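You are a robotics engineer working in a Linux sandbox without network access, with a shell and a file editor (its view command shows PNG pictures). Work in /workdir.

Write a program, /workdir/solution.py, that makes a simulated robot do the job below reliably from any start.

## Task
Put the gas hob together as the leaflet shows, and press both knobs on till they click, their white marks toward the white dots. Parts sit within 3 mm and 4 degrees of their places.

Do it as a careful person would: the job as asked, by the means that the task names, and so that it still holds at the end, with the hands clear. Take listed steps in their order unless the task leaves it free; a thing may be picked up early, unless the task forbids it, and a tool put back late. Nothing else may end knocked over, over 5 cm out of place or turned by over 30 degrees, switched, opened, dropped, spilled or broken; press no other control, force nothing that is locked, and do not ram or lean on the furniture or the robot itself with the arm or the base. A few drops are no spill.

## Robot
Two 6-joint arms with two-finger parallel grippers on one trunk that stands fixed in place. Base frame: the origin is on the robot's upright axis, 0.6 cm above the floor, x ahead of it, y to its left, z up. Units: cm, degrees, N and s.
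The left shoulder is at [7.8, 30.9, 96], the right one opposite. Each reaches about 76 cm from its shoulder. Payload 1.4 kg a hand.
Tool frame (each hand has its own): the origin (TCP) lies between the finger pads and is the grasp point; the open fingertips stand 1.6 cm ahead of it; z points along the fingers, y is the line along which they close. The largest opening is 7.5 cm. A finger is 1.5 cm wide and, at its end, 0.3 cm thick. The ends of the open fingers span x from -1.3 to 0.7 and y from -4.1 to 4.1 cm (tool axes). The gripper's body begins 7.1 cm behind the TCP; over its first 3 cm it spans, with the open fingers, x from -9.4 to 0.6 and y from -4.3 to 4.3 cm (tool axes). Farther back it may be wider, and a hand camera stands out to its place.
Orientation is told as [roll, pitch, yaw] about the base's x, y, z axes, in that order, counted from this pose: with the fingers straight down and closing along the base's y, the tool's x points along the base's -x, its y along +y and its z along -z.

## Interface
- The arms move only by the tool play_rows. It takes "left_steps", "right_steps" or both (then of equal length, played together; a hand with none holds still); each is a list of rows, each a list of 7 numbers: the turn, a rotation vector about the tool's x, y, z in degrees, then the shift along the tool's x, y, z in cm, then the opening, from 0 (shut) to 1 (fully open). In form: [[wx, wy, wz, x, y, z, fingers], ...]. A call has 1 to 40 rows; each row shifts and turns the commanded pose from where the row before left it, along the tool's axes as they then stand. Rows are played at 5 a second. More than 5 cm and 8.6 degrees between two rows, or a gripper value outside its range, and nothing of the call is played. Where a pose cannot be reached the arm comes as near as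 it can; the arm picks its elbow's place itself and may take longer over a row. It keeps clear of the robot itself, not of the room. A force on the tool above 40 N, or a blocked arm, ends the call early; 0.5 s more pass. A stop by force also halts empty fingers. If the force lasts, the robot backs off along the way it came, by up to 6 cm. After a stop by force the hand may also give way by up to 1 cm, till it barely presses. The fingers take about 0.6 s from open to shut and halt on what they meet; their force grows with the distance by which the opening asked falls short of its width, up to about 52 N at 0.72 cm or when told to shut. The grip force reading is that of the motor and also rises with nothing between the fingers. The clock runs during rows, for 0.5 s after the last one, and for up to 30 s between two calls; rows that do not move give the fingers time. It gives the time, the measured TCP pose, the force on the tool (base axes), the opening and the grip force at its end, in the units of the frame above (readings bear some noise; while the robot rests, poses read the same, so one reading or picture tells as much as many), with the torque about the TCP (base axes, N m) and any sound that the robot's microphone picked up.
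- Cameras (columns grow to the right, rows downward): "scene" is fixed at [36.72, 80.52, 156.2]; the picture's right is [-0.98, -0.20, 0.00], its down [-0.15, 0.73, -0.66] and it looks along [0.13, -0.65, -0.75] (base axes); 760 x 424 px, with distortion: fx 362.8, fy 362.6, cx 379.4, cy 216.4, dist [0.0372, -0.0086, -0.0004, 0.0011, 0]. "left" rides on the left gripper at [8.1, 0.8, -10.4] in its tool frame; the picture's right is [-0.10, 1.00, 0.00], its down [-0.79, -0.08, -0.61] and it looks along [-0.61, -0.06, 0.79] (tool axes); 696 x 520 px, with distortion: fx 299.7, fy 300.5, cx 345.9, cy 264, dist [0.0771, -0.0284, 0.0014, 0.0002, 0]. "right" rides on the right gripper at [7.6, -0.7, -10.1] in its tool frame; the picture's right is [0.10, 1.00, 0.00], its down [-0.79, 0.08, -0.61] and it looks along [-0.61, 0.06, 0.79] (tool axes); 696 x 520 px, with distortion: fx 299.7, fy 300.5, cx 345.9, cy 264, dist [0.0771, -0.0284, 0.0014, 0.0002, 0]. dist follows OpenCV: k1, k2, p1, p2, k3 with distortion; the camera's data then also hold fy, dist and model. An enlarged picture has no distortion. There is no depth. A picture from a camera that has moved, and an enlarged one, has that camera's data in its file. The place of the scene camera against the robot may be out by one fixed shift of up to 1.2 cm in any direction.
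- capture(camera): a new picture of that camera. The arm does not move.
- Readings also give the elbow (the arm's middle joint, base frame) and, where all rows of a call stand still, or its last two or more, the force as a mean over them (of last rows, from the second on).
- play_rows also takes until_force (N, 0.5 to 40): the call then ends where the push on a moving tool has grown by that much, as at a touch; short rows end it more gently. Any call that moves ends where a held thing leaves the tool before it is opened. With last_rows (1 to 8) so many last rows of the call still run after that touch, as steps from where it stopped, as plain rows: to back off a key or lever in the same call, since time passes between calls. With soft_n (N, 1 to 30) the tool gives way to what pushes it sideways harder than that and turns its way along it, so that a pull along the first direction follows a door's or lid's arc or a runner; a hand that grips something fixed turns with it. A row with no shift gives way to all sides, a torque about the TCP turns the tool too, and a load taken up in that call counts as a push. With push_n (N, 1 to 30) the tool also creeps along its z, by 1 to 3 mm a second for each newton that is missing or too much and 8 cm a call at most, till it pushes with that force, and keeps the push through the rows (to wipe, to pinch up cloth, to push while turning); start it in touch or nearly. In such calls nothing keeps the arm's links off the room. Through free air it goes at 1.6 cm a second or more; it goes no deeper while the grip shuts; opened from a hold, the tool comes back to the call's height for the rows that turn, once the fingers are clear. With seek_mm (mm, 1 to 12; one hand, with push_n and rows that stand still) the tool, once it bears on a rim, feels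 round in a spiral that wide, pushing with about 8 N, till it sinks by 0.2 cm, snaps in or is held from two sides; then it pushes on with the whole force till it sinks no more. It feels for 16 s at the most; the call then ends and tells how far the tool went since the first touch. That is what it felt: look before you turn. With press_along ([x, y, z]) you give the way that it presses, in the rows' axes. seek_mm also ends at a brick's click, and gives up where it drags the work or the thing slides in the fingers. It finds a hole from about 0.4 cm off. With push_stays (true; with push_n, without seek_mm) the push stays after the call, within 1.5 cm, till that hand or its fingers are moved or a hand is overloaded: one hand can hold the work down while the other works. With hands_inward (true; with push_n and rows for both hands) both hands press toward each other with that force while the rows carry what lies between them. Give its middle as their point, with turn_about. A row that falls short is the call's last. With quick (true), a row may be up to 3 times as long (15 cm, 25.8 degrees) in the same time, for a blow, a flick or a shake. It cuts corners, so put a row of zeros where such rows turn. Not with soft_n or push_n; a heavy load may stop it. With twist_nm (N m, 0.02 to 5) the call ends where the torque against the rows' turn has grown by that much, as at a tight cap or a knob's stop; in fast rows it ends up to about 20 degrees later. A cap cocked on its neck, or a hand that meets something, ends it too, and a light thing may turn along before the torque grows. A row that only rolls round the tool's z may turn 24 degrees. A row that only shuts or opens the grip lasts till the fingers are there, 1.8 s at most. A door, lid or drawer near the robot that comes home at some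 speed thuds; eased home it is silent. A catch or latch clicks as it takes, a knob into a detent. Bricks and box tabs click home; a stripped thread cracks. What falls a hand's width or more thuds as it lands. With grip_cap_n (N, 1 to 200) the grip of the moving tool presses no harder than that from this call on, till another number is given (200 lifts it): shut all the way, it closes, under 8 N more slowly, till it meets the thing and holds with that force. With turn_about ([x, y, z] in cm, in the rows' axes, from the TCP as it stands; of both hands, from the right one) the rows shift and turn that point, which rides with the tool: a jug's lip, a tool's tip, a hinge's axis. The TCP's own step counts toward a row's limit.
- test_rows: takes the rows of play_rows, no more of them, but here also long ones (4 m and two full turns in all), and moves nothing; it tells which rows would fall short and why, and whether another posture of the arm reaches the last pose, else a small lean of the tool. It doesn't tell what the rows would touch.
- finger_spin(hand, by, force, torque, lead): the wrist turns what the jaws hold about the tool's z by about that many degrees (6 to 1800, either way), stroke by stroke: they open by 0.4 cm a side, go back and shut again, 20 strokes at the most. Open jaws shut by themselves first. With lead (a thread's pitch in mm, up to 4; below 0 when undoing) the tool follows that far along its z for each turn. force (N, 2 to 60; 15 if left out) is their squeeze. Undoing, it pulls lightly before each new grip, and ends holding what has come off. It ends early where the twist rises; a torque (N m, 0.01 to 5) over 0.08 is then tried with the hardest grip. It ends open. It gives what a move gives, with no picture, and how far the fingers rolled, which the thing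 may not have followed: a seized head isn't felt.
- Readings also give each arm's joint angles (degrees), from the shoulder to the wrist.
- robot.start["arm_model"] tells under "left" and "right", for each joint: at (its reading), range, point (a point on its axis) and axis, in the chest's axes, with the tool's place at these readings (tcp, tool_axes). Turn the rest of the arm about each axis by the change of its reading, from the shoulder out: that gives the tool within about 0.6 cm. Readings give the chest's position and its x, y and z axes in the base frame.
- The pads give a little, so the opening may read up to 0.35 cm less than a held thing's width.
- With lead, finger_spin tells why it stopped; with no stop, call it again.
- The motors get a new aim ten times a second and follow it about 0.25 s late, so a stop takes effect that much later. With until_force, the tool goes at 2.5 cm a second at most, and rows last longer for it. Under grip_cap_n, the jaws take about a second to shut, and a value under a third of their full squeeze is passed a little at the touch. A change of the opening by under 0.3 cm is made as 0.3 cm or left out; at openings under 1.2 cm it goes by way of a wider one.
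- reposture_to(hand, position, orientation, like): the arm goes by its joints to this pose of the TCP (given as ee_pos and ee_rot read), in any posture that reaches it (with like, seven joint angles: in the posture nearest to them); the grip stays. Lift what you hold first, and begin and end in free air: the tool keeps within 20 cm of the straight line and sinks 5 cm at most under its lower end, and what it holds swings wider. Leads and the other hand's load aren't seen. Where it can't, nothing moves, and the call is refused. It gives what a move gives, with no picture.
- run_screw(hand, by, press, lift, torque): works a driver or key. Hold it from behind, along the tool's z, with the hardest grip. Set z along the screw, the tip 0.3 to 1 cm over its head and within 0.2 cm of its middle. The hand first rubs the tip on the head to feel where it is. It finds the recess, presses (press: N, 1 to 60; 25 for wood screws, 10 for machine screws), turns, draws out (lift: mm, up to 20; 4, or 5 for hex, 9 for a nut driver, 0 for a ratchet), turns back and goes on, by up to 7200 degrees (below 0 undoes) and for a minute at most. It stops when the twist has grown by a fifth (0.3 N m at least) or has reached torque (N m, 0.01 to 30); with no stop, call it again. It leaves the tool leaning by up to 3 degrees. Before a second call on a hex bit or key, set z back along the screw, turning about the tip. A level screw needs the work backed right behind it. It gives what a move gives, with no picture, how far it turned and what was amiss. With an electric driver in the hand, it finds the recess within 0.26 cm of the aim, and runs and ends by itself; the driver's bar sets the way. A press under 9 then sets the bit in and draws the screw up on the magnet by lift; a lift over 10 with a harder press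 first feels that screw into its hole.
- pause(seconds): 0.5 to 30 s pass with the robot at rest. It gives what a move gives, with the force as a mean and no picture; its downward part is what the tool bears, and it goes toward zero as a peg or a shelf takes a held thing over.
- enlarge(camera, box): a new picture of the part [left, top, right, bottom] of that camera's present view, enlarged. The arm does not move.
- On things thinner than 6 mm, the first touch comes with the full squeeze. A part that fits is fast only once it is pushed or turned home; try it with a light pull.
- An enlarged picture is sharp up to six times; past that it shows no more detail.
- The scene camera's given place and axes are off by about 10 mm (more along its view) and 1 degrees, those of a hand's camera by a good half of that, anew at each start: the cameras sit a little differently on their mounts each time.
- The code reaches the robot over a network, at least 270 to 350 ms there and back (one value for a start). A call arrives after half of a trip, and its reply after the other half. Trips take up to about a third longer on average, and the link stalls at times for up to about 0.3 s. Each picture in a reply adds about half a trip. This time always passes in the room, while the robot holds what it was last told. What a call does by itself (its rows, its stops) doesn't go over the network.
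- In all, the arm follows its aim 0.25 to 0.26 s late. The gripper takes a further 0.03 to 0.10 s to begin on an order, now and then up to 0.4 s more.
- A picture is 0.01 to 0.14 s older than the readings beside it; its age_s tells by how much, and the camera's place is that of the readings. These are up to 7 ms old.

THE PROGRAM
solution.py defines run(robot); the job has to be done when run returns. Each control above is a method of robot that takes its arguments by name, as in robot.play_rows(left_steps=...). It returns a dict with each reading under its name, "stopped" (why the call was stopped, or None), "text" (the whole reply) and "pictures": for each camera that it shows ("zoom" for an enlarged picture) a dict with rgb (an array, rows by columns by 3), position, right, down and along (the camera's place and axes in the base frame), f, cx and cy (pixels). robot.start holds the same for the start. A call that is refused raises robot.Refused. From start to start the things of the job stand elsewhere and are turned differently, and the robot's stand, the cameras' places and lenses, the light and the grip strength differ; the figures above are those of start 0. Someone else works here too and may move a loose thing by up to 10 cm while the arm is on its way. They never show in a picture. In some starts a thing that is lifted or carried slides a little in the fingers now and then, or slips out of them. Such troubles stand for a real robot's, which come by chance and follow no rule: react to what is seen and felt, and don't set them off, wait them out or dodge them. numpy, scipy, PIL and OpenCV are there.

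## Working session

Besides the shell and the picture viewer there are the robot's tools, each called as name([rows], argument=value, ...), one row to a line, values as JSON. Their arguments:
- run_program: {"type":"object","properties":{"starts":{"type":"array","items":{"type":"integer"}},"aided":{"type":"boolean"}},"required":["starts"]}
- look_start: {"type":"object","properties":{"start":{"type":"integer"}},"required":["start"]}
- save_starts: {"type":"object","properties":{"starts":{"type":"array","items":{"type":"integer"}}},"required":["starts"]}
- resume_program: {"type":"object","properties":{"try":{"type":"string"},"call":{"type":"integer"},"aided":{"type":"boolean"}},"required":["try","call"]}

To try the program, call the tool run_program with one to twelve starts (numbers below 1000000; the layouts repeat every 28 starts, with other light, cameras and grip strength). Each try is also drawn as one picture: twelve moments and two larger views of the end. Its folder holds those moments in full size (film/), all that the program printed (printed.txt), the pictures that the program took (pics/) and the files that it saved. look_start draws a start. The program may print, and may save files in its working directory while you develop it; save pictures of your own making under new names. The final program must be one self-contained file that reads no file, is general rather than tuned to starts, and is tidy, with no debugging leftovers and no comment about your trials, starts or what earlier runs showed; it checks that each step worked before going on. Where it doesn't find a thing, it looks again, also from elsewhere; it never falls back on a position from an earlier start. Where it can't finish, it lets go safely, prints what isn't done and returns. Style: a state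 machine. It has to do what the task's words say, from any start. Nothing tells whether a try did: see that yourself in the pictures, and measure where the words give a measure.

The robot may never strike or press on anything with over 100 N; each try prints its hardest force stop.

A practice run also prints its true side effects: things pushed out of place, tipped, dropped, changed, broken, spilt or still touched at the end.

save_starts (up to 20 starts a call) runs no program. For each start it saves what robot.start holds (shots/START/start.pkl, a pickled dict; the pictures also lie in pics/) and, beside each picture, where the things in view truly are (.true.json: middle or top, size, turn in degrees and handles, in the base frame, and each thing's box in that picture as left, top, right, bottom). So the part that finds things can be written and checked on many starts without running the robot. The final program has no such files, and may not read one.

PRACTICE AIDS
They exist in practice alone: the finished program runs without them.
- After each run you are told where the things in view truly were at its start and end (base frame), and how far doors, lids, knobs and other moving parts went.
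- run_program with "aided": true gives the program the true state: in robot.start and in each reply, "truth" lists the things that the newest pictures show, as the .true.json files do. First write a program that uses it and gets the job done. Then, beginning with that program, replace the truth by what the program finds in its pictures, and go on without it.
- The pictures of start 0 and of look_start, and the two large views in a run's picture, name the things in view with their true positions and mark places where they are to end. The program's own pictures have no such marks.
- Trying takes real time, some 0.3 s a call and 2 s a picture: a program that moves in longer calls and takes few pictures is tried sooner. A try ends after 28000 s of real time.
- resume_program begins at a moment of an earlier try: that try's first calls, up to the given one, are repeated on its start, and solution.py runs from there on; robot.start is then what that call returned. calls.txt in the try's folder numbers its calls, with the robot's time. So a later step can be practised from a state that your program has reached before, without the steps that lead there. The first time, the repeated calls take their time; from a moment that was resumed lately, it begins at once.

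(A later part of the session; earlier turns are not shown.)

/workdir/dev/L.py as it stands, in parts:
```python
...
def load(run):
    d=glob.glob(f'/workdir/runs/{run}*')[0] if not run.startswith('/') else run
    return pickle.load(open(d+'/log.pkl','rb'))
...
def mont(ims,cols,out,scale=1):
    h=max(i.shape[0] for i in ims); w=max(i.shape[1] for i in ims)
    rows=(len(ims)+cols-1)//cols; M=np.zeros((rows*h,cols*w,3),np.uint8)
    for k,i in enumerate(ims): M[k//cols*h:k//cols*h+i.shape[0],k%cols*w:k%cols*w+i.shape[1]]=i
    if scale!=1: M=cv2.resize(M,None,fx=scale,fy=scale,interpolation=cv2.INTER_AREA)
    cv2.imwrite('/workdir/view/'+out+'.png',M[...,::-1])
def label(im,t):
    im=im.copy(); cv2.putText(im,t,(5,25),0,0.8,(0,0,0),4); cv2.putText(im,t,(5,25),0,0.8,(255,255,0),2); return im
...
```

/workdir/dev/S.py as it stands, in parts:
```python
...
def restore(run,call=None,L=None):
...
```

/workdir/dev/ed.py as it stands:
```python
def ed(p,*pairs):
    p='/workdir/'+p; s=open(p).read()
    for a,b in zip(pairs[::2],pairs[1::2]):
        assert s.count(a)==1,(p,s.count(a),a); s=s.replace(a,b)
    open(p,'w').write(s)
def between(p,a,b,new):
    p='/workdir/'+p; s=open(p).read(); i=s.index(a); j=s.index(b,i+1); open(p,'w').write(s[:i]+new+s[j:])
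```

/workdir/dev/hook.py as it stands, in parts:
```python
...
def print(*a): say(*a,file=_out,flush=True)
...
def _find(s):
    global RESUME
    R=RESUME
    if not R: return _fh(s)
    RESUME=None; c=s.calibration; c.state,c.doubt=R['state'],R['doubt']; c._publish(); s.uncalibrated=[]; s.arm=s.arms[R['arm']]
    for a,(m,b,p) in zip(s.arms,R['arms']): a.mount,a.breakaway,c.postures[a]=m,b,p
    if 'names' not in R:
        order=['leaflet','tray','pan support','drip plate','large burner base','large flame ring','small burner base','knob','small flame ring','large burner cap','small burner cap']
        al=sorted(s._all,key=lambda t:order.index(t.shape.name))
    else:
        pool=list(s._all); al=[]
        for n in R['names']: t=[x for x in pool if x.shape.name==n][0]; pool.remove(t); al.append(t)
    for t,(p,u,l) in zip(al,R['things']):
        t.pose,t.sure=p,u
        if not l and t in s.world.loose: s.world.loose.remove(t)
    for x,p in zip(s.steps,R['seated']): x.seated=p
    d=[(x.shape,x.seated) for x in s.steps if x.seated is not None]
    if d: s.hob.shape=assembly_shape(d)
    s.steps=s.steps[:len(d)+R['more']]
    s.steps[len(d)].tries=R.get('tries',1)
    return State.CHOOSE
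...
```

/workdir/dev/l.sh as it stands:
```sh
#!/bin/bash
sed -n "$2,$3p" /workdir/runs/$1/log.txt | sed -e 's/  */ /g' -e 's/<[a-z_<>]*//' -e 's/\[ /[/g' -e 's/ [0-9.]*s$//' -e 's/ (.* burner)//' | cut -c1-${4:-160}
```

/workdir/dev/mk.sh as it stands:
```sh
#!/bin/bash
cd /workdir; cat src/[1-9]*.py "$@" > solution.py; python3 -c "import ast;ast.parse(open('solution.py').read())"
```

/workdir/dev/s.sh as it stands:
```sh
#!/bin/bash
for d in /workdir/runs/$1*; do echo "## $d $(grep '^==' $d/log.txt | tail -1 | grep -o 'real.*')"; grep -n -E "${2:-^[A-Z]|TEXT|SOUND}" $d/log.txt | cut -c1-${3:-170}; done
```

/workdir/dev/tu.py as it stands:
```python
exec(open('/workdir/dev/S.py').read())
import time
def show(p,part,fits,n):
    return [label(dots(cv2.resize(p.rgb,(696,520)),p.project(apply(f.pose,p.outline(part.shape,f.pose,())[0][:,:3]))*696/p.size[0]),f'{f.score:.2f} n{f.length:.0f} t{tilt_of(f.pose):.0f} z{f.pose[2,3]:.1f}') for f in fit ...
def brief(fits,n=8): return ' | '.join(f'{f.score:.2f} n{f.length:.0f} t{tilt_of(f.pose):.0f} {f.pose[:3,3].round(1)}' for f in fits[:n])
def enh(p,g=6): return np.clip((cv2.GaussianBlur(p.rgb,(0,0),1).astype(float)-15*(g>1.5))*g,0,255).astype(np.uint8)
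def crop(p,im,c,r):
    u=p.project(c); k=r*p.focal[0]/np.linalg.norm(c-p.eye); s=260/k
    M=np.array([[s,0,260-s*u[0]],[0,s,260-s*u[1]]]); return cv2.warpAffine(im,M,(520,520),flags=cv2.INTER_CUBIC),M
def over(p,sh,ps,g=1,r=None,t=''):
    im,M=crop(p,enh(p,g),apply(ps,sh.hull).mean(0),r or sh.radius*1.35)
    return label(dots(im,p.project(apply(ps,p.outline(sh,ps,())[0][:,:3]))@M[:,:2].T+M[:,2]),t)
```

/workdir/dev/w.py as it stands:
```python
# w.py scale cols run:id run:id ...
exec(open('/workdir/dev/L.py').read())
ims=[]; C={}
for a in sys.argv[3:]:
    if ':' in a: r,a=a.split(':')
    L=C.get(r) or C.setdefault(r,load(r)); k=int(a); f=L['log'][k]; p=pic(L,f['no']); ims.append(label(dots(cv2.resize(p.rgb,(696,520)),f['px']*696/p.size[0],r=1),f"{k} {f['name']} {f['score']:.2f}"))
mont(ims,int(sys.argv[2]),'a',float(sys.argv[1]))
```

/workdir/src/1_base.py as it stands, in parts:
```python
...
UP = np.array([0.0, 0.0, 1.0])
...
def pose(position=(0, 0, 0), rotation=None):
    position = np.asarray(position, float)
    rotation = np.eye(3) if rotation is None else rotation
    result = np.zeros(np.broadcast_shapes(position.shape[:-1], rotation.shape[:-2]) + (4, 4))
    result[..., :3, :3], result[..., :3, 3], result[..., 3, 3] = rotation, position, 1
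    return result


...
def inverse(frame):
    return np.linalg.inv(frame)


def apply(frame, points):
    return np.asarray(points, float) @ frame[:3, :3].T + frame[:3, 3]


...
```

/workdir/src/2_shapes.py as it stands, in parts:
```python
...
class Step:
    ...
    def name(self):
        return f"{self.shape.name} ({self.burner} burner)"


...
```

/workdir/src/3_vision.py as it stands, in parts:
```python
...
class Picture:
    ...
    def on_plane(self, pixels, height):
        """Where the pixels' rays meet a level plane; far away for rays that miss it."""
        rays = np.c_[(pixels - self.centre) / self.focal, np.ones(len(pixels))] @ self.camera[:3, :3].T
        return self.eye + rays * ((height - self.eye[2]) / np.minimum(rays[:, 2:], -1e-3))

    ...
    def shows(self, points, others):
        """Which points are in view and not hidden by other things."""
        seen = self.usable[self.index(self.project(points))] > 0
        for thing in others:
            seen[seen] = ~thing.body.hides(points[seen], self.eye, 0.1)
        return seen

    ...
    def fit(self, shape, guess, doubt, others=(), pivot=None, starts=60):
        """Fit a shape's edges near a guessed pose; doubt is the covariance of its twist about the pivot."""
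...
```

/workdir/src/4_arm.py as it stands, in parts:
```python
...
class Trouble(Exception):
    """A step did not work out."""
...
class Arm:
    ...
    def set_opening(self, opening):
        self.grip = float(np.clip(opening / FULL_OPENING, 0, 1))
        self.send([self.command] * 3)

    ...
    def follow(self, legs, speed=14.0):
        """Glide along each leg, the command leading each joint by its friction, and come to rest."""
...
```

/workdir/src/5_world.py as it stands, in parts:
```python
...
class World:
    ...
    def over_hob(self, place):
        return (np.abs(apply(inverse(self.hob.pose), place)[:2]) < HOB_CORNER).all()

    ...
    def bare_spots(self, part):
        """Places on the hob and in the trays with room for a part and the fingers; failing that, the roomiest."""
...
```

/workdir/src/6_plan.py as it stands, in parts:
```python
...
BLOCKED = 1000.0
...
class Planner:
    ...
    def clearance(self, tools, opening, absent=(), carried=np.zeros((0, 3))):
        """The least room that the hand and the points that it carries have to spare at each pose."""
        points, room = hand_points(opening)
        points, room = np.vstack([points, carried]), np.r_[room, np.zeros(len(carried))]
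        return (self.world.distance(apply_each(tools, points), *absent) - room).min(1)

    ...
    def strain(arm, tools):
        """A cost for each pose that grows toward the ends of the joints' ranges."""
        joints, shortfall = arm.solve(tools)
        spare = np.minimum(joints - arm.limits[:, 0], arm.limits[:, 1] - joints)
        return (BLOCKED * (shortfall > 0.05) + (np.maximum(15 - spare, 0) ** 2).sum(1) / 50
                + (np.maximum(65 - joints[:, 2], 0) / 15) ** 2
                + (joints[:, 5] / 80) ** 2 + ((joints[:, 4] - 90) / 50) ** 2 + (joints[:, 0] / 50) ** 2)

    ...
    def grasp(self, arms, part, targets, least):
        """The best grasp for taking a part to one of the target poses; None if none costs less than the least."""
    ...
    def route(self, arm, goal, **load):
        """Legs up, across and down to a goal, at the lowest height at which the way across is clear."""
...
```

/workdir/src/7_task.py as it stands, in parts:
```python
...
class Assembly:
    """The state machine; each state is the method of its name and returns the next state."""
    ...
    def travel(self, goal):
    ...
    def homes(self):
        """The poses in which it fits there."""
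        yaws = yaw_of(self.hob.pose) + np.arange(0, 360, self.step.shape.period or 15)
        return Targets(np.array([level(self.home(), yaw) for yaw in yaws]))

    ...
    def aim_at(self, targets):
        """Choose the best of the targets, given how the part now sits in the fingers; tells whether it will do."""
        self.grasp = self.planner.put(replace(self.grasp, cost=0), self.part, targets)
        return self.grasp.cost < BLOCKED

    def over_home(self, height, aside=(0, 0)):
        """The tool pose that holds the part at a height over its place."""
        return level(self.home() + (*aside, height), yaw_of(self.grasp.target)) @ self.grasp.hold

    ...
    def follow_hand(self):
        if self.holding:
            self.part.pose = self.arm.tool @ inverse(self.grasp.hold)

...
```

```bash
cd /workdir && grep -v "tumbled\|_seek\|keys" runs/024_start133/log.txt | sed -e 's/  */ /g' -e 's/\[ /[/g' -e 's/ [0-9.]*s$//' -e 's/ (.* burner)//; s/small burner //; s/thorough_fit<//' | cut -c1-150 | grep -v "refit_held<check_hold<"
```

```text
 call 433
== choose right t869.1 real765
== locate right cap t869.1 real765
 fit#0 p2 hob sight<look<locate sc 0.76 n 516 d [0.12 0.09 0.04 -0.05 -0.14 -0.07]
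 fit#1 p2 tray refit<scan sc 0.97 n 203 d [-0.21 -0.46 -0.15 -0.08 0.23 0.15]
 fit#2 p2 cap refit<scan sc 0.06 n 91 d [0.03 0. 0. 0.07 -0.27 -0.03]
 fit#3 p2 cap refit<scan sc 0.07 n 91 d [0.02 -0.01 0. -0.05 -0.24 -0.1 ]
 fit#4 p2 cap refit<scan sc 0.11 n 92 d [0.02 -0.04 0. -0.21 -0.49 -0.29]
 fit#5 p2 cap refit<scan sc 0.07 n 91 d [0.02 -0.01 0. -0.05 -0.24 -0.1 ]
== plan right cap t872.7 real781
 grasp right 0 [-180. 15. 135.] 5.9 OFFER part [53.12 -20.73 76.25] 179.9
== approach right cap t872.7 real788
 fit#78 p4 hob sight<look<approach sc 0.94 n 108 d [0.12 -0.13 0.01 0.13 0.14 0.09]
 fit#79 p4 tray refit<scan sc 0.98 n 190 d [0.28 0.31 -0.12 0.04 -0.12 -0.15]
 fit#80 p4 knob refit<scan sc 0.72 n 219 d [0.12 -0.21 -0.24 -0.21 0.01 -0.17]
 fit#81 p4 cap refit<scan sc 0.72 n 151 d [-0.09 0.14 -0. -0.42 0.1 0.1 ]
== pick right cap t893.9 real798
 open 4.1 -> 4.1
 fit#82 p5 cap refit<close_look sc 0.62 n 477 d [0.22 0.01 -0. 0.01 0.12 -0.08]
 nudge 0 [0.18 -0.18 0.13 0.04 0.05 -0.27] -> [0.18 -0.18 0.13 0.04 0.05 -0.27] 0.5 F[-1.3 -0.6 0.6] t900.5
 fit#83 p6 cap refit<close_look sc 0.64 n 460 d [0.05 0.07 0. 0.04 -0.05 0.03]
 nudge 0 [0.23 -0.23 0.16 0.08 0.09 -0.13] -> [0.23 -0.23 0.16 0.08 0.09 -0.13] 0.8 F[0. -0.6 0.3] t903.9
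 fit#84 p7 cap refit<close_look sc 0.62 n 396 d [-0.01 -0.1 -0. 0.03 -0.08 0.03]
 nudge 8 [0.22 -0.33 0.16 0.12 0.02 -0.51] -> [0.21 -0.04 -0.45 -0.03 -0.01 -0.17] 2.5 F[-1.5 -0.4 3.1] t916.8
 shut {'grip_cap_n': 7} 2.36 9.3
 shut {'grip_cap_n': 200} 2.3 54.9
== lift right cap t921.8 real828
 fit#85 p8 cap refit_held<check_hold sc 0.51 n 472 d [-0.14 -0.16 0.01 -0.03 -0.02 -0.05]
 fit#86 p8 cap refit_held<check_hold sc 0.51 n 472 d [0. -0. -0. 0. 0. -0.]
 fit#87 p8 cap refit_held<check_hold sc 0.51 n 472 d [-0.14 -0.16 0.01 -0.03 -0.02 -0.05]
 fit#88 p8 cap refit_held<check_hold sc 0.51 n 472 d [0. -0. -0. 0. 0. -0.]
== offer right cap t924.5 real833
 fit#96 p9 cap refit_held<check_hold sc 0.61 n 468 d [0.22 0.01 0.07 0.04 0.04 -0. ]
== plan left cap t867.8 real852
 grasp left 0 [0. -28. 135.] 5.8 CARRY part [43.97 0.02 103.03] 89.9
== approach left cap t867.8 real853
 fit#104 p10 cap refit<approach sc 0.73 n 113 d [-0.03 0. 0.06 -0.65 -0.2 0.05]
 fit#105 p11 cap refit<close_look sc 0.79 n 349 d [0.13 0. -0.02 -0.09 0.14 -0.02]
== pick left cap t956.4 real866
 open 5.9 -> 5.87
 fit#106 p12 cap refit<close_look sc 0.72 n 335 d [-0.07 0. -0.11 -0.04 0.01 0. ]
 nudge 0 [-0.13 -0.32 0.29 0.14 0.03 0.35] -> [-0.13 -0.32 0.29 0.14 0.03 0.35] 0.9 F[-0.7 0. -0.2] t961.6
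 fit#107 p13 cap refit<close_look sc 0.65 n 331 d [-0.05 -0. -0. -0.02 -0.05 -0.01]
 nudge 2 [-0.13 -0.21 0.18 0.13 -0.06 0.32] -> [0.31 -0.21 -0.38 -0. 0. 0.13] 0.6 F[0.1 -0.5 -0.8] t967.9
 fit#108 p14 cap refit<close_look sc 0.64 n 332 d [0.03 -0. 0.11 0. 0.03 -0.01]
 nudge 1 [0.34 -0.21 -0.26 0. -0.37 0.12] -> [0.47 0.12 -0.61 0.01 -0.04 -0.01] 0.3 F[0.8 -0.2 -0.4] t970.2
 shut {'grip_cap_n': 7} 4.22 6.5
 shut {'grip_cap_n': 200} 4.12 52.6
== lift left cap t975.2 real884
 open 4.1 -> 4.05
 open 7.5 -> 7.49
 fit#109 p15 cap refit_held<check_hold sc 0.62 n 270 d [0.18 -0. 1.62 0.12 -0.03 0.02]
== carry left cap t975.2 real897
 fit#117 p16 hob sight<look<sight_hob sc 0.76 n 527 d [0.05 0.02 0.05 0.1 -0.12 -0.04]
 fit#118 p17 cap refit_held<check_hold sc 0.64 n 269 d [-0.06 0.04 0.01 0.02 -0.01 -0.01]
== seat left cap t1002.9 real911
 fit#126 p18 hob sight<look<sight_hob sc 0.71 n 518 d [0.04 0.06 -0. -0.02 -0.02 -0.02]
 fit#127 p19 cap refit_held<check_hold sc 0.66 n 269 d [-0.18 -0.07 -0.01 0.01 -0.02 -0.02]
 nudge 6 [0.47 0.31 0.15 -0.07 0.07 -0.6 ] -> [0.06 -0.25 0.12 0.02 -0.02 0.07] 0.5 F[0.7 -0.1 0.5] t1019.0
 nudge 2 [0.06 -0.25 0.12 0.02 -0.02 -0.48] -> [0.11 -0.42 -0.08 -0.05 0.04 -0.04] 0.7 F[0.1 -0.4 -0.4] t1022.0
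 nudge 3 [0.11 -0.42 -0.08 0.05 -0.04 -0.19] -> [0.36 -0.71 -0.01 0.06 -0.04 -0.06] 0.9 F[-1.9 1. -0.5] t1026.4
 height [0.04 -0.05 0.31] open 4.12
== inspect left cap t1026.4 real941
 open 5.9 -> 5.93
 open 7.5 -> 7.5
 fit#128 p20 hob sight<look<sight_hob sc 0.77 n 529 d [0. -0.08 -0.04 -0.02 0.03 0.02]
 fit#129 p21 cap refit<close_look sc 0.84 n 262 d [0.11 -0.85 0. -0.05 0.05 -0.19]
 SEATED cap [-0.09 0.1 0.13] 0.3 -0.0
 call 503
== choose left cap t1035.5 real955
== finish left t1035.5 real955
The hob is assembled.
```

View /workdir/runs/024_start133/film.png

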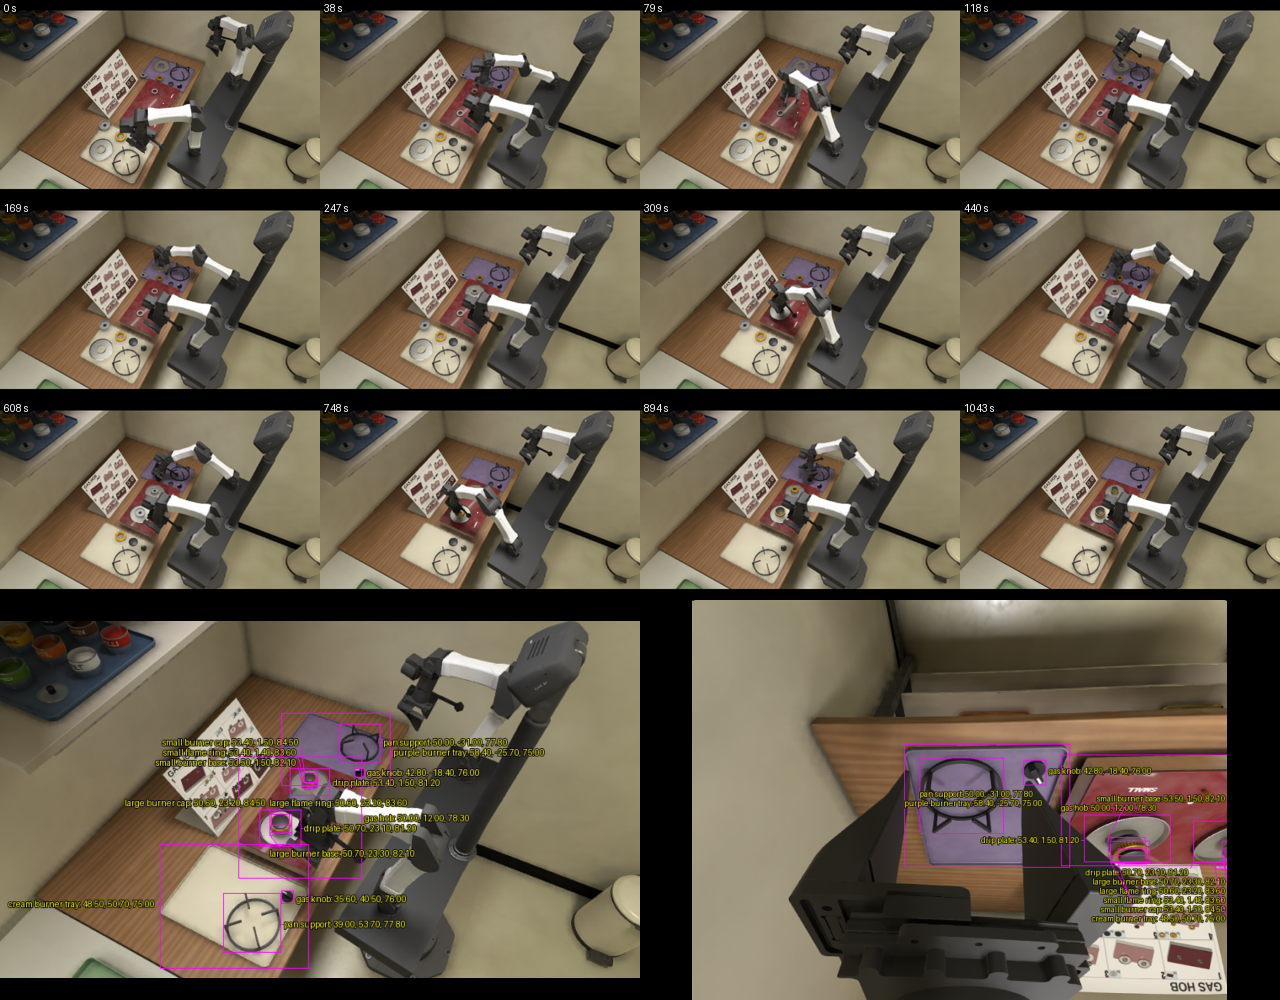

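```bash
cd /workdir && grep -h "left the tool" runs/023*/log.txt | cut -c1-100; cat > dev/drop.py <<'E'
# ---- forced drops (development only)
_rg=np.random.default_rng(); _carry=Assembly.carry; _dropped=set()
def _drop(s):
    kind=s.part.shape.name.split()[-1]
    if s.step in _dropped or _rg.random()>DROP.get(kind,0) or not s.aim_at(s.homes()):
        _dropped.add(s.step); return _carry(s)
    _dropped.add(s.step); arm=s.arm; done=False
    if kind in FLIP and _rg.random()<FLIP[kind]:
        spots=[p for p in s.world.bare_spots(s.part) if not s.world.over_hob(p) and p[0]>38]
        for tilt in (150,135,120,105):
            ps=np.array([pose(p+z*UP,Rotation.from_euler('ZXZ',[h,tilt,y],degrees=True).as_matrix()) for p in spots for z in (6,8,10) for h in range(0,360,30) for y in range(0,360,30)])
            c=s.planner.strain(arm,ps@s.grasp.hold)+ps[:,2,3]*3; ok=c<BLOCKED
            if ok.any(): c[ok]+=BLOCKED*(s.planner.clearance(ps[ok]@s.grasp.hold,7.5,[s.part])<0.5)
            if c.min()<BLOCKED: s.travel(ps[c.argmin()]@s.grasp.hold); done=True; print('   FLIP',tilt); break
    if not done:
        carried=apply(inverse(s.grasp.hold),s.part.shape.hull)
        path=np.vstack(s.planner.route(arm,s.over_home(s.step.depth+2.5),absent=[s.part],carried=carried))
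        arm.follow([path[:max(3,int(len(path)*_rg.uniform(0.1,0.75)))]],speed=9)
    s.follow_hand(); print('DROP',s.step.name,s.part.place,s.world.over_hob(s.part.place))
    arm.set_opening(s.grasp.opening); arm.set_opening(0)
    raise Trouble('forced drop')
Assembly.carry=_drop
DROP=dict(plate=.5,base=1,ring=1,cap=.6,support=.5,knob=1); FLIP=dict(base=.7,ring=.7,cap=.5,knob=.7)
E
dev/mk.sh dev/hook.py dev/drop.py
```

```text
CARRY: the right arm stopped: stopped in row 19 (right hand): the held thing left the tool; the comm
CARRY: the left arm stopped: stopped in row 9 (left hand): the held thing left the tool; the command
CARRY: the left arm stopped: stopped in row 11 (left hand): the held thing left the tool; the comman
CARRY: the right arm stopped: stopped in row 6 (right hand): the held thing left the tool; the comma
```

run_program(starts=[2,3,6,10,18,19])

```text
start 2: the program ran to its end; ended at 333 s after 162 calls; force stops 0; side effects: none; picture: runs/025_start2/film.png
truly, at the start (base frame, cm): gas hob middle [41.4, 2.1, 77.2], turned -91.0 degrees; drip plate middle [55.7, 45.0, 74.3], turned 87.0 degrees; large burner base middle [58.5, 31.8, 75.0], turned 87.0 degrees; large flame ring middle [48.6, 32.3, 74.6], turned 87.0 degrees; large burner cap middle [39.1, 32.7, 74.5], turned 87.0 degrees; pan support middle [36.8, 46.0, 76.7], turned -93.0 degrees; drip plate middle [57.5, -40.3, 74.3], turned 90.0 degrees; small burner base middle [64.3, -24.1, 75.0], turned -22.0 degrees; small flame ring middle [50.9, -27.3, 74.6], turned 90.0 degrees; small burner cap middle [41.4, -27.2, 74.5], turned 90.0 degrees; pan support middle [38.5, -40.4, 76.7], turned -90.0 degrees; gas knob middle [28.2, 30.8, 74.9], turned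 -12.0 degrees; gas knob middle [32.7, -25.1, 74.9], turned 37.0 degrees; cream burner tray middle [45.5, 41.3, 74.0], turned -93.0 degrees; purple burner tray middle [47.5, -36.1, 74.0], turned -90.0 degrees
truly, at the end (base frame, cm): gas hob middle [41.4, 2.1, 77.2], turned -91.0 degrees; drip plate middle [43.9, 13.0, 80.1], turned 56.0 degrees; large burner base middle [58.4, 31.7, 75.0], turned 86.0 degrees; large flame ring middle [48.6, 32.3, 74.6], turned 87.0 degrees; large burner cap middle [39.1, 32.7, 74.5], turned 87.0 degrees; pan support middle [36.8, 46.0, 76.7], turned -93.0 degrees; drip plate middle [43.3, -9.0, 80.1], turned 134.0 degrees; small burner base middle [64.3, -24.1, 75.0], turned -22.0 degrees; small flame ring middle [50.9, -27.3, 74.6], turned 90.0 degrees; small burner cap middle [41.4, -27.2, 74.5], turned 90.0 degrees; pan support middle [38.5, -40.4, 76.7], turned -90.0 degrees; gas knob middle [28.2, 30.8, 74.9], turned -12.0 degrees; gas knob middle [32.7, -25.1, 74.9], turned 37.0 degrees; cream burner tray middle [45.5, 41.3, 74.0], turned -93.0 degrees; purple burner tray middle [47.5, -36.1, 74.0], turned -90.0 degrees; hob leaflet middle [76.1, 2.8, 86.6], turned -89.0 degrees
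CRASHED, see log.txt

start 3: the program ran to its end; ended at 168 s after 68 calls; force stops 0; side effects: none; picture: runs/025_start3/film.png
truly, at the start (base frame, cm): gas hob middle [44.3, 5.9, 78.0], turned -104.0 degrees; drip plate middle [65.9, 45.4, 75.1], turned 75.0 degrees; large burner base middle [65.9, 31.9, 75.7], turned 75.0 degrees; large flame ring middle [56.3, 34.5, 75.3], turned 75.0 degrees; large burner cap middle [47.0, 36.7, 75.2], turned 75.0 degrees; pan support middle [47.5, 50.2, 77.5], turned -105.0 degrees; drip plate middle [46.9, -39.0, 75.1], turned 74.0 degrees; small burner base middle [56.8, -27.3, 75.7], turned 108.0 degrees; small flame ring middle [44.2, -24.7, 75.3], turned 74.0 degrees; small burner cap middle [38.2, -20.2, 75.2], turned 14.0 degrees; pan support middle [28.6, -33.8, 77.5], turned -106.0 degrees; gas knob middle [37.1, 40.2, 75.7], turned 176.0 degrees; gas knob middle [30.4, -17.8, 75.7], turned -99.0 degrees; purple burner tray middle [38.4, -32.2, 74.7], turned -106.0 degrees; cream burner tray middle [55.1, 43.9, 74.7], turned -105.0 degrees
truly, at the end (base frame, cm): gas hob middle [44.3, 5.9, 78.0], turned -104.0 degrees; drip plate middle [65.9, 45.4, 75.1], turned 75.0 degrees; large burner base middle [65.9, 31.9, 75.7], turned 75.0 degrees; large flame ring middle [56.3, 34.5, 75.3], turned 75.0 degrees; large burner cap middle [47.0, 36.7, 75.2], turned 75.0 degrees; pan support middle [47.5, 50.2, 77.5], turned -105.0 degrees; drip plate middle [44.7, -24.9, 76.8], turned 97.0 degrees; small burner base middle [56.8, -27.3, 75.7], turned 108.0 degrees; small flame ring middle [44.2, -24.7, 75.3], turned 74.0 degrees; small burner cap middle [38.2, -20.2, 75.2], turned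 14.0 degrees; pan support middle [28.6, -33.8, 77.5], turned -106.0 degrees; gas knob middle [37.1, 40.2, 75.7], turned 176.0 degrees; gas knob middle [30.4, -17.8, 75.7], turned -99.0 degrees; purple burner tray middle [38.4, -32.2, 74.7], turned -106.0 degrees; cream burner tray middle [55.1, 43.9, 74.7], turned -105.0 degrees; hob leaflet middle [76.7, -0.7, 87.3], turned -106.0 degrees
CRASHED, see log.txt

start 6: the program ran to its end; ended at 428 s after 196 calls; force stops 0; side effects: none; picture: runs/025_start6/film.png
truly, at the start (base frame, cm): gas hob middle [42.6, 7.4, 78.2], turned -102.0 degrees; drip plate middle [67.7, 47.6, 75.3], turned 78.0 degrees; large burner base middle [68.5, 34.2, 76.0], turned 78.0 degrees; large flame ring middle [58.7, 36.2, 75.6], turned 78.0 degrees; large burner cap middle [49.3, 38.0, 75.5], turned 78.0 degrees; pan support middle [49.1, 51.5, 77.7], turned -102.0 degrees; drip plate middle [48.1, -37.6, 75.3], turned 77.0 degrees; small burner base middle [53.5, -24.5, 76.0], turned 160.0 degrees; small flame ring middle [44.6, -23.5, 75.6], turned 77.0 degrees; small burner cap middle [35.6, -19.1, 75.5], turned -112.0 degrees; pan support middle [29.6, -33.5, 77.7], turned -103.0 degrees; gas knob middle [41.3, 36.9, 75.9], turned -65.0 degrees; gas knob middle [27.1, -19.3, 75.9], turned -68.0 degrees; purple burner tray middle [39.3, -31.4, 75.0], turned -103.0 degrees; cream burner tray middle [57.1, 45.5, 75.0], turned -102.0 degrees
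truly, at the end (base frame, cm): gas hob middle [42.6, 7.4, 78.2], turned -102.0 degrees; drip plate middle [47.1, 17.8, 81.1], turned 25.0 degrees; large burner base middle [57.0, 25.7, 81.8], turned 63.0 degrees; large flame ring middle [58.7, 36.2, 75.6], turned 78.0 degrees; large burner cap middle [49.3, 38.0, 75.5], turned 78.0 degrees; pan support middle [49.1, 51.5, 77.7], turned -102.0 degrees; drip plate middle [42.4, -3.8, 81.1], turned 126.0 degrees; small burner base middle [53.5, -24.5, 76.0], turned 160.0 degrees; small flame ring middle [44.6, -23.5, 75.6], turned 77.0 degrees; small burner cap middle [35.6, -19.1, 75.5], turned -112.0 degrees; pan support middle [29.6, -33.5, 77.7], turned -103.0 degrees; gas knob middle [41.3, 36.9, 75.9], turned -65.0 degrees; gas knob middle [27.1, -19.3, 75.9], turned -68.0 degrees; cream burner tray middle [57.1, 45.5, 75.0], turned -102.0 degrees; purple burner tray middle [39.3, -31.4, 75.0], turned -103.0 degrees; hob leaflet middle [79.7, 1.6, 87.6], turned -102.0 degrees
CRASHED, see log.txt

start 10: the program ran to its end; ended at 812 s after 302 calls; force stops 0; side effects: none; picture: runs/025_start10/film.png
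truly, at the start (base frame, cm): gas hob middle [46.2, 3.2, 77.2], turned -94.0 degrees; drip plate middle [61.2, 45.8, 74.3], turned 87.0 degrees; large burner base middle [64.1, 32.7, 74.9], turned 87.0 degrees; large flame ring middle [54.1, 33.2, 74.5], turned 87.0 degrees; large burner cap middle [44.6, 31.9, 74.4], turned -1.0 degrees; pan support middle [42.3, 46.8, 76.7], turned -93.0 degrees; drip plate middle [58.4, -42.4, 74.3], turned -95.0 degrees; small burner base middle [61.3, -24.6, 74.9], turned 177.0 degrees; small flame ring middle [51.2, -26.9, 74.5], turned 86.0 degrees; small burner cap middle [41.8, -26.1, 74.4], turned 86.0 degrees; pan support middle [37.9, -39.0, 76.7], turned -94.0 degrees; gas knob middle [33.5, 34.1, 74.9], turned -27.0 degrees; gas knob middle [35.7, -24.2, 74.9], turned -11.0 degrees; cream burner tray middle [51.1, 42.1, 73.9], turned -93.0 degrees; purple burner tray middle [47.2, -35.5, 73.9], turned -94.0 degrees
truly, at the end (base frame, cm): gas hob middle [46.2, 3.2, 77.2], turned -94.0 degrees; drip plate middle [49.2, 13.9, 80.1], turned 68.0 degrees; large burner base middle [49.1, 14.0, 81.0], turned -21.0 degrees; large flame ring middle [54.1, 33.2, 74.5], turned 87.0 degrees; large burner cap middle [44.6, 31.9, 74.4], turned -1.0 degrees; pan support middle [42.3, 46.8, 76.7], turned -93.0 degrees; drip plate middle [47.7, -8.0, 80.1], turned -50.0 degrees; small burner base middle [60.4, -25.6, 74.9], turned -76.0 degrees; small flame ring middle [51.3, -26.9, 74.5], turned 86.0 degrees; small burner cap middle [41.8, -26.1, 74.4], turned 86.0 degrees; pan support middle [37.9, -39.0, 76.7], turned -94.0 degrees; gas knob middle [33.5, 34.1, 74.9], turned -27.0 degrees; gas knob middle [35.7, -24.2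, 74.9], turned -11.0 degrees; purple burner tray middle [47.2, -35.5, 73.9], turned -94.0 degrees; cream burner tray middle [51.1, 42.1, 73.9], turned -93.0 degrees

start 18: the program ran to its end; ended at 353 s after 171 calls; force stops 0; side effects: none; picture: runs/025_start18/film.png
truly, at the start (base frame, cm): gas hob middle [43.0, 8.8, 78.7], turned -83.0 degrees; drip plate middle [53.5, 52.6, 75.8], turned 95.0 degrees; large burner base middle [58.2, 40.0, 76.5], turned 95.0 degrees; large flame ring middle [48.2, 39.1, 76.1], turned 95.0 degrees; large burner cap middle [38.8, 38.0, 76.0], turned 95.0 degrees; pan support middle [34.6, 50.9, 78.2], turned -85.0 degrees; drip plate middle [61.9, -33.7, 75.8], turned 94.0 degrees; small burner base middle [62.4, -19.0, 76.5], turned -140.0 degrees; small flame ring middle [54.4, -21.2, 76.1], turned 94.0 degrees; small burner cap middle [44.9, -21.8, 76.0], turned 94.0 degrees; pan support middle [41.2, -36.5, 78.2], turned -92.0 degrees; gas knob middle [30.3, 37.1, 76.4], turned -120.0 degrees; gas knob middle [34.7, -23.3, 76.4], turned -43.0 degrees; purple burner tray middle [51.5, -30.3, 75.5], turned -86.0 degrees; cream burner tray middle [44.0, 47.6, 75.5], turned -85.0 degrees
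truly, at the end (base frame, cm): gas hob middle [43.0, 8.8, 78.7], turned -83.0 degrees; drip plate middle [43.8, 20.1, 81.6], turned 43.0 degrees; large burner base middle [49.9, 28.3, 82.3], turned 66.0 degrees; large flame ring middle [48.2, 39.1, 76.1], turned 95.0 degrees; large burner cap middle [38.8, 38.1, 76.0], turned 95.0 degrees; pan support middle [34.6, 50.9, 78.2], turned -85.0 degrees; drip plate middle [46.6, -1.9, 81.6], turned 132.0 degrees; small burner base middle [62.4, -19.0, 76.5], turned -140.0 degrees; small flame ring middle [54.4, -21.2, 76.1], turned 94.0 degrees; small burner cap middle [44.9, -21.8, 76.0], turned 94.0 degrees; pan support middle [41.2, -36.5, 78.2], turned -92.0 degrees; gas knob middle [30.3, 37.1, 76.4], turned -120.0 degrees; gas knob middle [34.7, -23.3, 76.4], turned -43.0 degrees; cream burner tray middle [44.0, 47.6, 75.5], turned -85.0 degrees; purple burner tray middle [51.5, -30.3, 75.5], turned -86.0 degrees; hob leaflet middle [79.1, 10.6, 88.1], turned -91.0 degrees
CRASHED, see log.txt

start 19: the program ran to its end; ended at 157 s after 69 calls; force stops 0; side effects: none; picture: runs/025_start19/film.png
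truly, at the start (base frame, cm): gas hob middle [44.8, 1.5, 77.6], turned -91.0 degrees; drip plate middle [59.2, 44.3, 74.7], turned 89.0 degrees; large burner base middle [62.4, 31.2, 75.4], turned 89.0 degrees; large flame ring middle [52.4, 31.5, 75.0], turned 89.0 degrees; large burner cap middle [42.9, 31.5, 74.9], turned 89.0 degrees; pan support middle [40.2, 44.7, 77.1], turned -91.0 degrees; drip plate middle [55.1, -42.6, 74.7], turned 87.0 degrees; small burner base middle [59.3, -29.8, 75.4], turned 87.0 degrees; small flame ring middle [49.3, -29.3, 75.0], turned 87.0 degrees; small burner cap middle [39.4, -26.4, 74.9], turned 124.0 degrees; pan support middle [36.1, -41.6, 77.1], turned -93.0 degrees; gas knob middle [35.7, 30.0, 75.3], turned -94.0 degrees; gas knob middle [31.3, -28.0, 75.3], turned -58.0 degrees; cream burner tray middle [49.1, 40.3, 74.4], turned -91.0 degrees; purple burner tray middle [45.3, -37.9, 74.4], turned -93.0 degrees
truly, at the end (base frame, cm): gas hob middle [44.8, 1.5, 77.6], turned -91.0 degrees; drip plate middle [59.2, 44.3, 74.7], turned 89.0 degrees; large burner base middle [62.4, 31.2, 75.4], turned 89.0 degrees; large flame ring middle [52.4, 31.5, 75.0], turned 89.0 degrees; large burner cap middle [42.9, 31.5, 74.9], turned 89.0 degrees; pan support middle [40.2, 44.7, 77.1], turned -91.0 degrees; drip plate middle [54.9, -42.6, 74.7], turned 90.0 degrees; small burner base middle [59.3, -29.8, 75.4], turned 87.0 degrees; small flame ring middle [49.3, -29.3, 75.0], turned 87.0 degrees; pan support middle [36.1, -41.6, 77.1], turned -93.0 degrees; gas knob middle [35.7, 30.0, 75.3], turned -94.0 degrees; purple burner tray middle [45.3, -37.9, 74.4], turned -93.0 degrees; cream burner tray middle [49.1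, 40.3, 74.4], turned -91.0 degrees; hob leaflet middle [78.8, -10.0, 87.0], turned -92.0 degrees
CRASHED, see log.txt
```

```bash
cd /workdir && for n in 2 3; do tail -9 runs/025_start$n/log.txt | cut -c1-200; done; dev/s.sh 025 '^[A-Z]|FLIP'
```

```text
                                                                                                                         ~^^^
  File "solution.py", line 1591, in locate
    if self.step.tries == 1 and part.sure and self.close_look(1.5, 0.2) or self.find_tumbled(picture, part.place, 20):
                                                                           ~~~~~~~~~~~~~~~~~^^^^^^^^^^^^^^^^^^^^^^^^^
  File "solution.py", line 1857, in find_tumbled
    guesses, checked = [part.pose] * part.sure + [fit.pose for fit in fits if fit.score > 0.38], []
                       ~~~~~~~~~~~~^~~~~~~~~~~
TypeError: can't multiply sequence by non-int of type 'numpy.bool'

                                                                                                                         ~^^^
  File "solution.py", line 1591, in locate
    if self.step.tries == 1 and part.sure and self.close_look(1.5, 0.2) or self.find_tumbled(picture, part.place, 20):
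                                                                           ~~~~~~~~~~~~~~~~~^^^^^^^^^^^^^^^^^^^^^^^^^
  File "solution.py", line 1857, in find_tumbled
    guesses, checked = [part.pose] * part.sure + [fit.pose for fit in fits if fit.score > 0.38], []
                       ~~~~~~~~~~~~^~~~~~~~~~~
TypeError: can't multiply sequence by non-int of type 'numpy.bool'

## /workdir/runs/025_start10 real920
317:DROP large burner base (large burner) [59.2  27.29 80.97] False
320:CARRY: forced drop
474:DROP small burner base (small burner) [ 57.58 -19.73  81.68] False
477:CARRY: forced drop
659:PICK: the small burner base (small burner) is not before the hand
758:PICK: the small burner base (small burner) is not before the hand
881:PICK: the small burner base (small burner) is not before the hand
988:PICK: the small burner base (small burner) is not before the hand
1096:PICK: the small burner base (small burner) is not before the hand
1200:PICK: the small burner base (small burner) is not before the hand
1207:Not done: small burner base (small burner), small flame ring (small burner), large flame ring (large burner), large burner cap (large burner), small burner cap (smal
## /workdir/runs/025_start18 real413
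321:DROP large burner base (large burner) [48.91 28.75 83.61] True
324:CARRY: forced drop
387:CRASH Traceback (most recent call last):
405:TypeError: can't multiply sequence by non-int of type 'numpy.bool'
## /workdir/runs/025_start19 real159
216:CARRY: the right arm stopped: stopped in row 7 (right hand): the held thing left the tool; the commanded pose is now the measured one
279:CRASH Traceback (most recent call last):
297:TypeError: can't multiply sequence by non-int of type 'numpy.bool'
## /workdir/runs/025_start2 real345
323:DROP large burner base (large burner) [57.35 32.67 79.93] False
326:CARRY: forced drop
387:CRASH Traceback (most recent call last):
405:TypeError: can't multiply sequence by non-int of type 'numpy.bool'
## /workdir/runs/025_start3 real172
241:DROP drip plate (small burner) [ 44.14 -22.14  83.37] False
244:CARRY: forced drop
320:CRASH Traceback (most recent call last):
338:TypeError: can't multiply sequence by non-int of type 'numpy.bool'
## /workdir/runs/025_start6 real480
269:DROP drip plate (large burner) [56.63 32.12 82.92] False
272:CARRY: forced drop
440:DROP large burner base (large burner) [56.97 26.23 82.79] True
443:CARRY: forced drop
505:CRASH Traceback (most recent call last):
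523:TypeError: can't multiply sequence by non-int of type 'numpy.bool'
```

```bash
cd /workdir && cat > dev/l.sh <<'E'
#!/bin/bash
sed -n "$2,$3p" /workdir/runs/$1/log.txt | grep -v "tumbled\|_seek\|keys\|  *fit#[0-9]* p[0-9]* [a-z ]* refit_held" | sed -e 's/  */ /g' -e 's/thorough_fit<//' -e 's/\[ /[/g' -e 's/ [0-9.]*s$//' -e 's/ (.* burner)//' -e 's/ real[0-9]*//' -e 's/ burner//' | cut -c1-${4:-150}
E
cat > /tmp/e.py <<'E'
exec(open('dev/ed.py').read())
ed('src/7_task.py','guesses, checked = [part.pose] * part.sure + [fit.pose for fit in fits if fit.score > 0.38], []','''guesses = ([part.pose] if part.sure else []) + [fit.pose for fit in fits if fit.score > 0.38]
        checked = []''')
E
python3 /tmp/e.py; dev/l.sh 025_start10 474 660; grep -n "tumbled" runs/025_start10/log.txt | awk -F: '$1>560 && $1<650' | awk '{print $2,$3,$9,$11}' | tail -22 | tr '\n' ';'
```

```text
DROP small base [57.58 -19.73 81.68] False
 open 7.4 -> 7.44
 open 0.0 -> 0.0
CARRY: forced drop
== recover right small base t497.0
 open 7.4 -> 7.39
 open 7.5 -> 7.39
 call 237
== choose right small base t503.4
== locate right small base t503.4
 fit#354 p76 hob sight<look<locate sc 0.82 n 561 d [0.06 -0.1 0.01 0.07 -0. -0.07]
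 fit#355 p76 tray refit<scan sc 0.98 n 159 d [0.08 -0. 0.25 -0.01 0.13 -0.01]
 fit#429 p78 hob sight<look<locate sc 0.77 n 562 d [-0.08 -0.18 0.04 0.01 -0.11 0.12]
 fit#430 p78 tray refit<scan sc 0.96 n 216 d [0.06 0.14 -0.17 -0.03 -0.03 -0.06]
 fit#431 p78 small base refit<scan sc 0.14 n 307 d [0.2 0.02 0. 0.38 -0.6 -0.11]
 fit#432 p78 small base refit<scan sc 0.14 n 309 d [0.01 -0.07 -0. 0. -0.05 0.05]
 fit#433 p78 small base refit<scan sc 0.15 n 322 d [0.51 -0.7 0. 0.27 -0.84 0.27]
 fit#434 p78 small base refit<scan sc 0.14 n 309 d [0.01 -0.07 -0. 0. -0.05 0.05]
== plan right small base t527.1
 grasp right 2.65 [-50. -15. -0.] 53.5 SET_DOWN part [49.76 -20.39 77.8 ] 124.3
== approach right small base t527.1
 fit#509 p80 hob sight<look<approach sc 0.70 n 315 d [-0.36 -0.18 -0.22 -0.1 0.91 0.11]
 fit#510 p80 tray refit<scan sc 0.86 n 121 d [-0.2 -0.09 -0.46 0.14 -0.28 -0.05]
 fit#511 p80 tray refit<scan sc 0.87 n 123 d [0.04 0.04 -0.09 0.02 -0.03 0.01]
 fit#512 p80 tray refit<scan sc 0.86 n 103 d [0.1 0.44 0.37 -0.21 0.15 -0.33]
 fit#513 p80 tray refit<scan sc 0.87 n 123 d [0.04 0.04 -0.09 0.02 -0.03 0.01]
 fit#514 p80 small base refit<scan sc 0.23 n 363 d [0.22 0.13 -0.22 -0.2 -0.17 -0.64]
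 fit#515 p80 small base refit<scan sc 0.24 n 370 d [-0.11 0.14 -0.19 -0.11 0.03 -0.03]
 fit#516 p80 small base refit<scan sc 0.26 n 342 d [1.67 -0.59 0.71 0.48 -0.08 -0.61]
 fit#517 p80 small base refit<scan sc 0.24 n 370 d [-0.11 0.14 -0.19 -0.11 0.03 -0.03]
 fit#518 p80 small flame ring refit<scan sc 0.71 n 190 d [0.44 -0.03 0. 0.08 -0.56 0.26]
== pick right small base t558.5
 open 2.2 -> 2.3
 fit#520 p81 small base refit<close_look sc 0.20 n 1143 d [1.11 -0.07 -0. 0.25 0.31 -0.83]
 fit#521 p81 small base refit<close_look sc 0.20 n 1136 d [0.2 0.05 -0.09 -0.01 -0.03 0.02]
 fit#522 p81 small base refit<close_look sc 0.21 n 1093 d [2.3 -0.15 0.01 0.49 0.48 -0.83]
 fit#523 p81 small base refit<close_look sc 0.20 n 1136 d [0.2 0.05 -0.09 -0.01 -0.03 0.02]
PICK: the small base is not before the hand
== recover right small base t562.7
fit#487 p78 0.29 266;fit#488 p78 0.30 266;fit#489 p79 0.35 1179;fit#490 p79 0.45 959;fit#491 p79 0.62 908;fit#492 p79 0.36 1039;fit#493 p79 0.44 853;fit#494 p79 0.45 871;fit#495 p79 0.18 1587;fit#496 p79 0.33 804;fit#497 p79 0.42 616;fit#498 p79 0.28 782;fit#499 p79 0.31 655;fit#500 p79 0.19 1370;fit#501 p79 0.11 1052;fit#502 p79 0.12 1417;fit#503 p79 0.62 910;fit#504 p79 0.62 909;fit#505 p79 0.69 830;fit#506 p79 0.69 810;fit#507 p79 0.71 833;fit#508 p79 0.72 851;
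```

```bash
cd /workdir && python3 dev/w.py 0.65 4 025_start10:355 428 431 508 514 520
```

```text
(no output)
```

View /workdir/view/a.png

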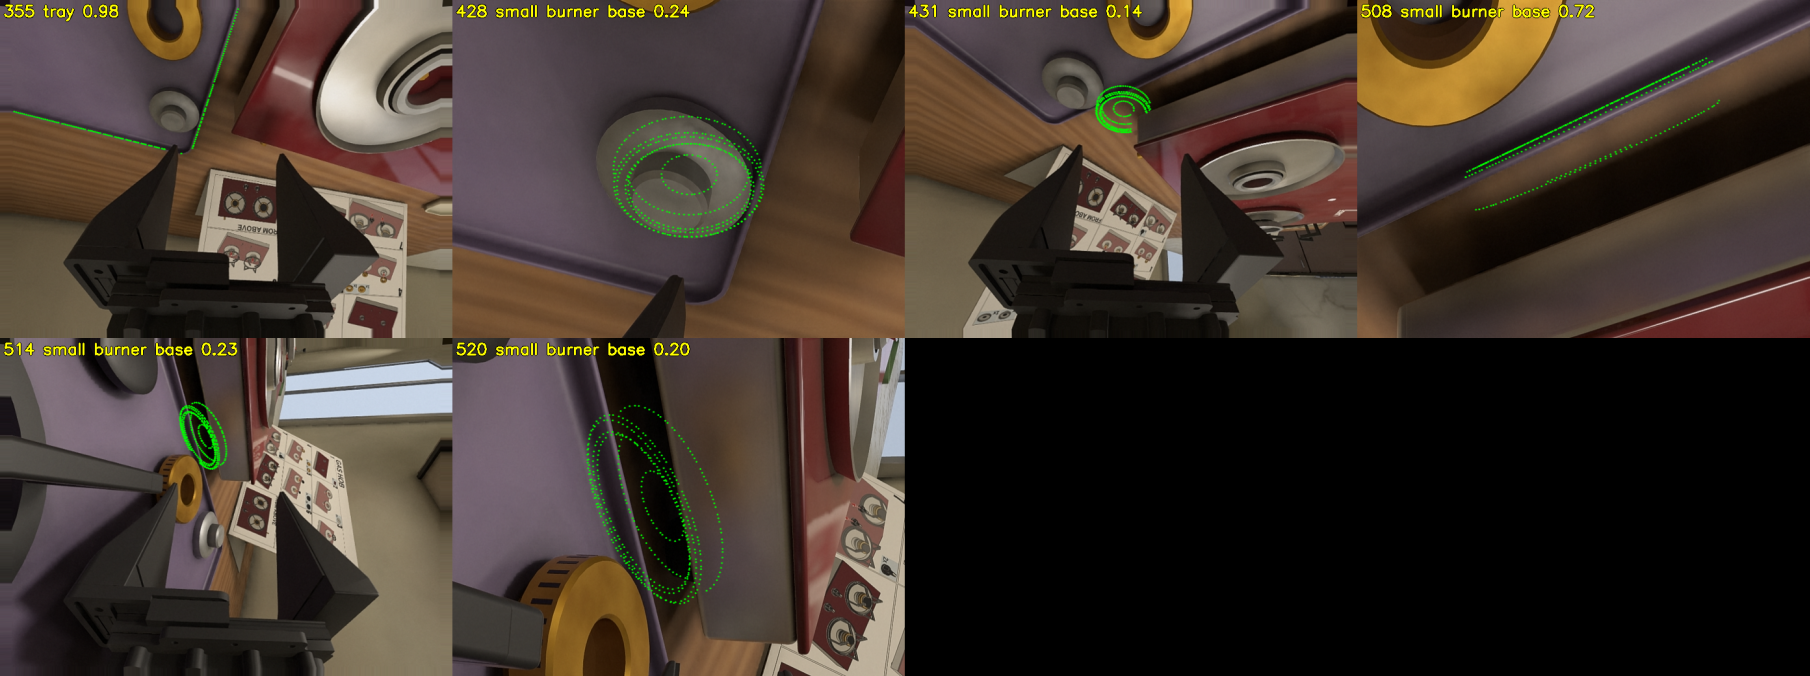

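```bash
cd /workdir && cat > /tmp/a.py <<'E'
exec(open('/workdir/dev/tu.py').read())
L=load('025_start10'); ims=[]; last={}
for f in L['log'][354:]:
    if f['name']!='hob': last[f['no']]=f
s=restore('025_start10',237,L); print(s.hob.pose[:3,3],s.world.table)
f=last[77]; p=pic(L,77,f['camera'],f['usable']); c=p.on_plane(np.array([[345,255.]]),s.world.table+0.4+0.9)[0]; print(c)
for no,f in last.items():
    p=pic(L,no,f['camera'],f['usable'])
    if p.shows(c[None],())[0]:
        k=p.focal[0]/np.linalg.norm(c-p.eye); print(no,round(k),end='; ')
        if len(ims)<8 and (k>25 or no<82): ims.append(label(crop(p,enh(p,1.5),c,4)[0],str(no)))
mont(ims,4,'a',0.9)
E
python3 /tmp/a.py
```

```text
[45.24  3.64 79.93] 73.72669171979008
[ 60.   -25.07  75.03]
76 12; 77 38; 78 14; 80 12; 82 10; 83 32; 84 18; 85 55; 86 14; 87 44; 89 12; 91 10; 92 30; 93 11; 95 8; 96 26; 97 11; 99 9; 100 26; 101 10; 
```

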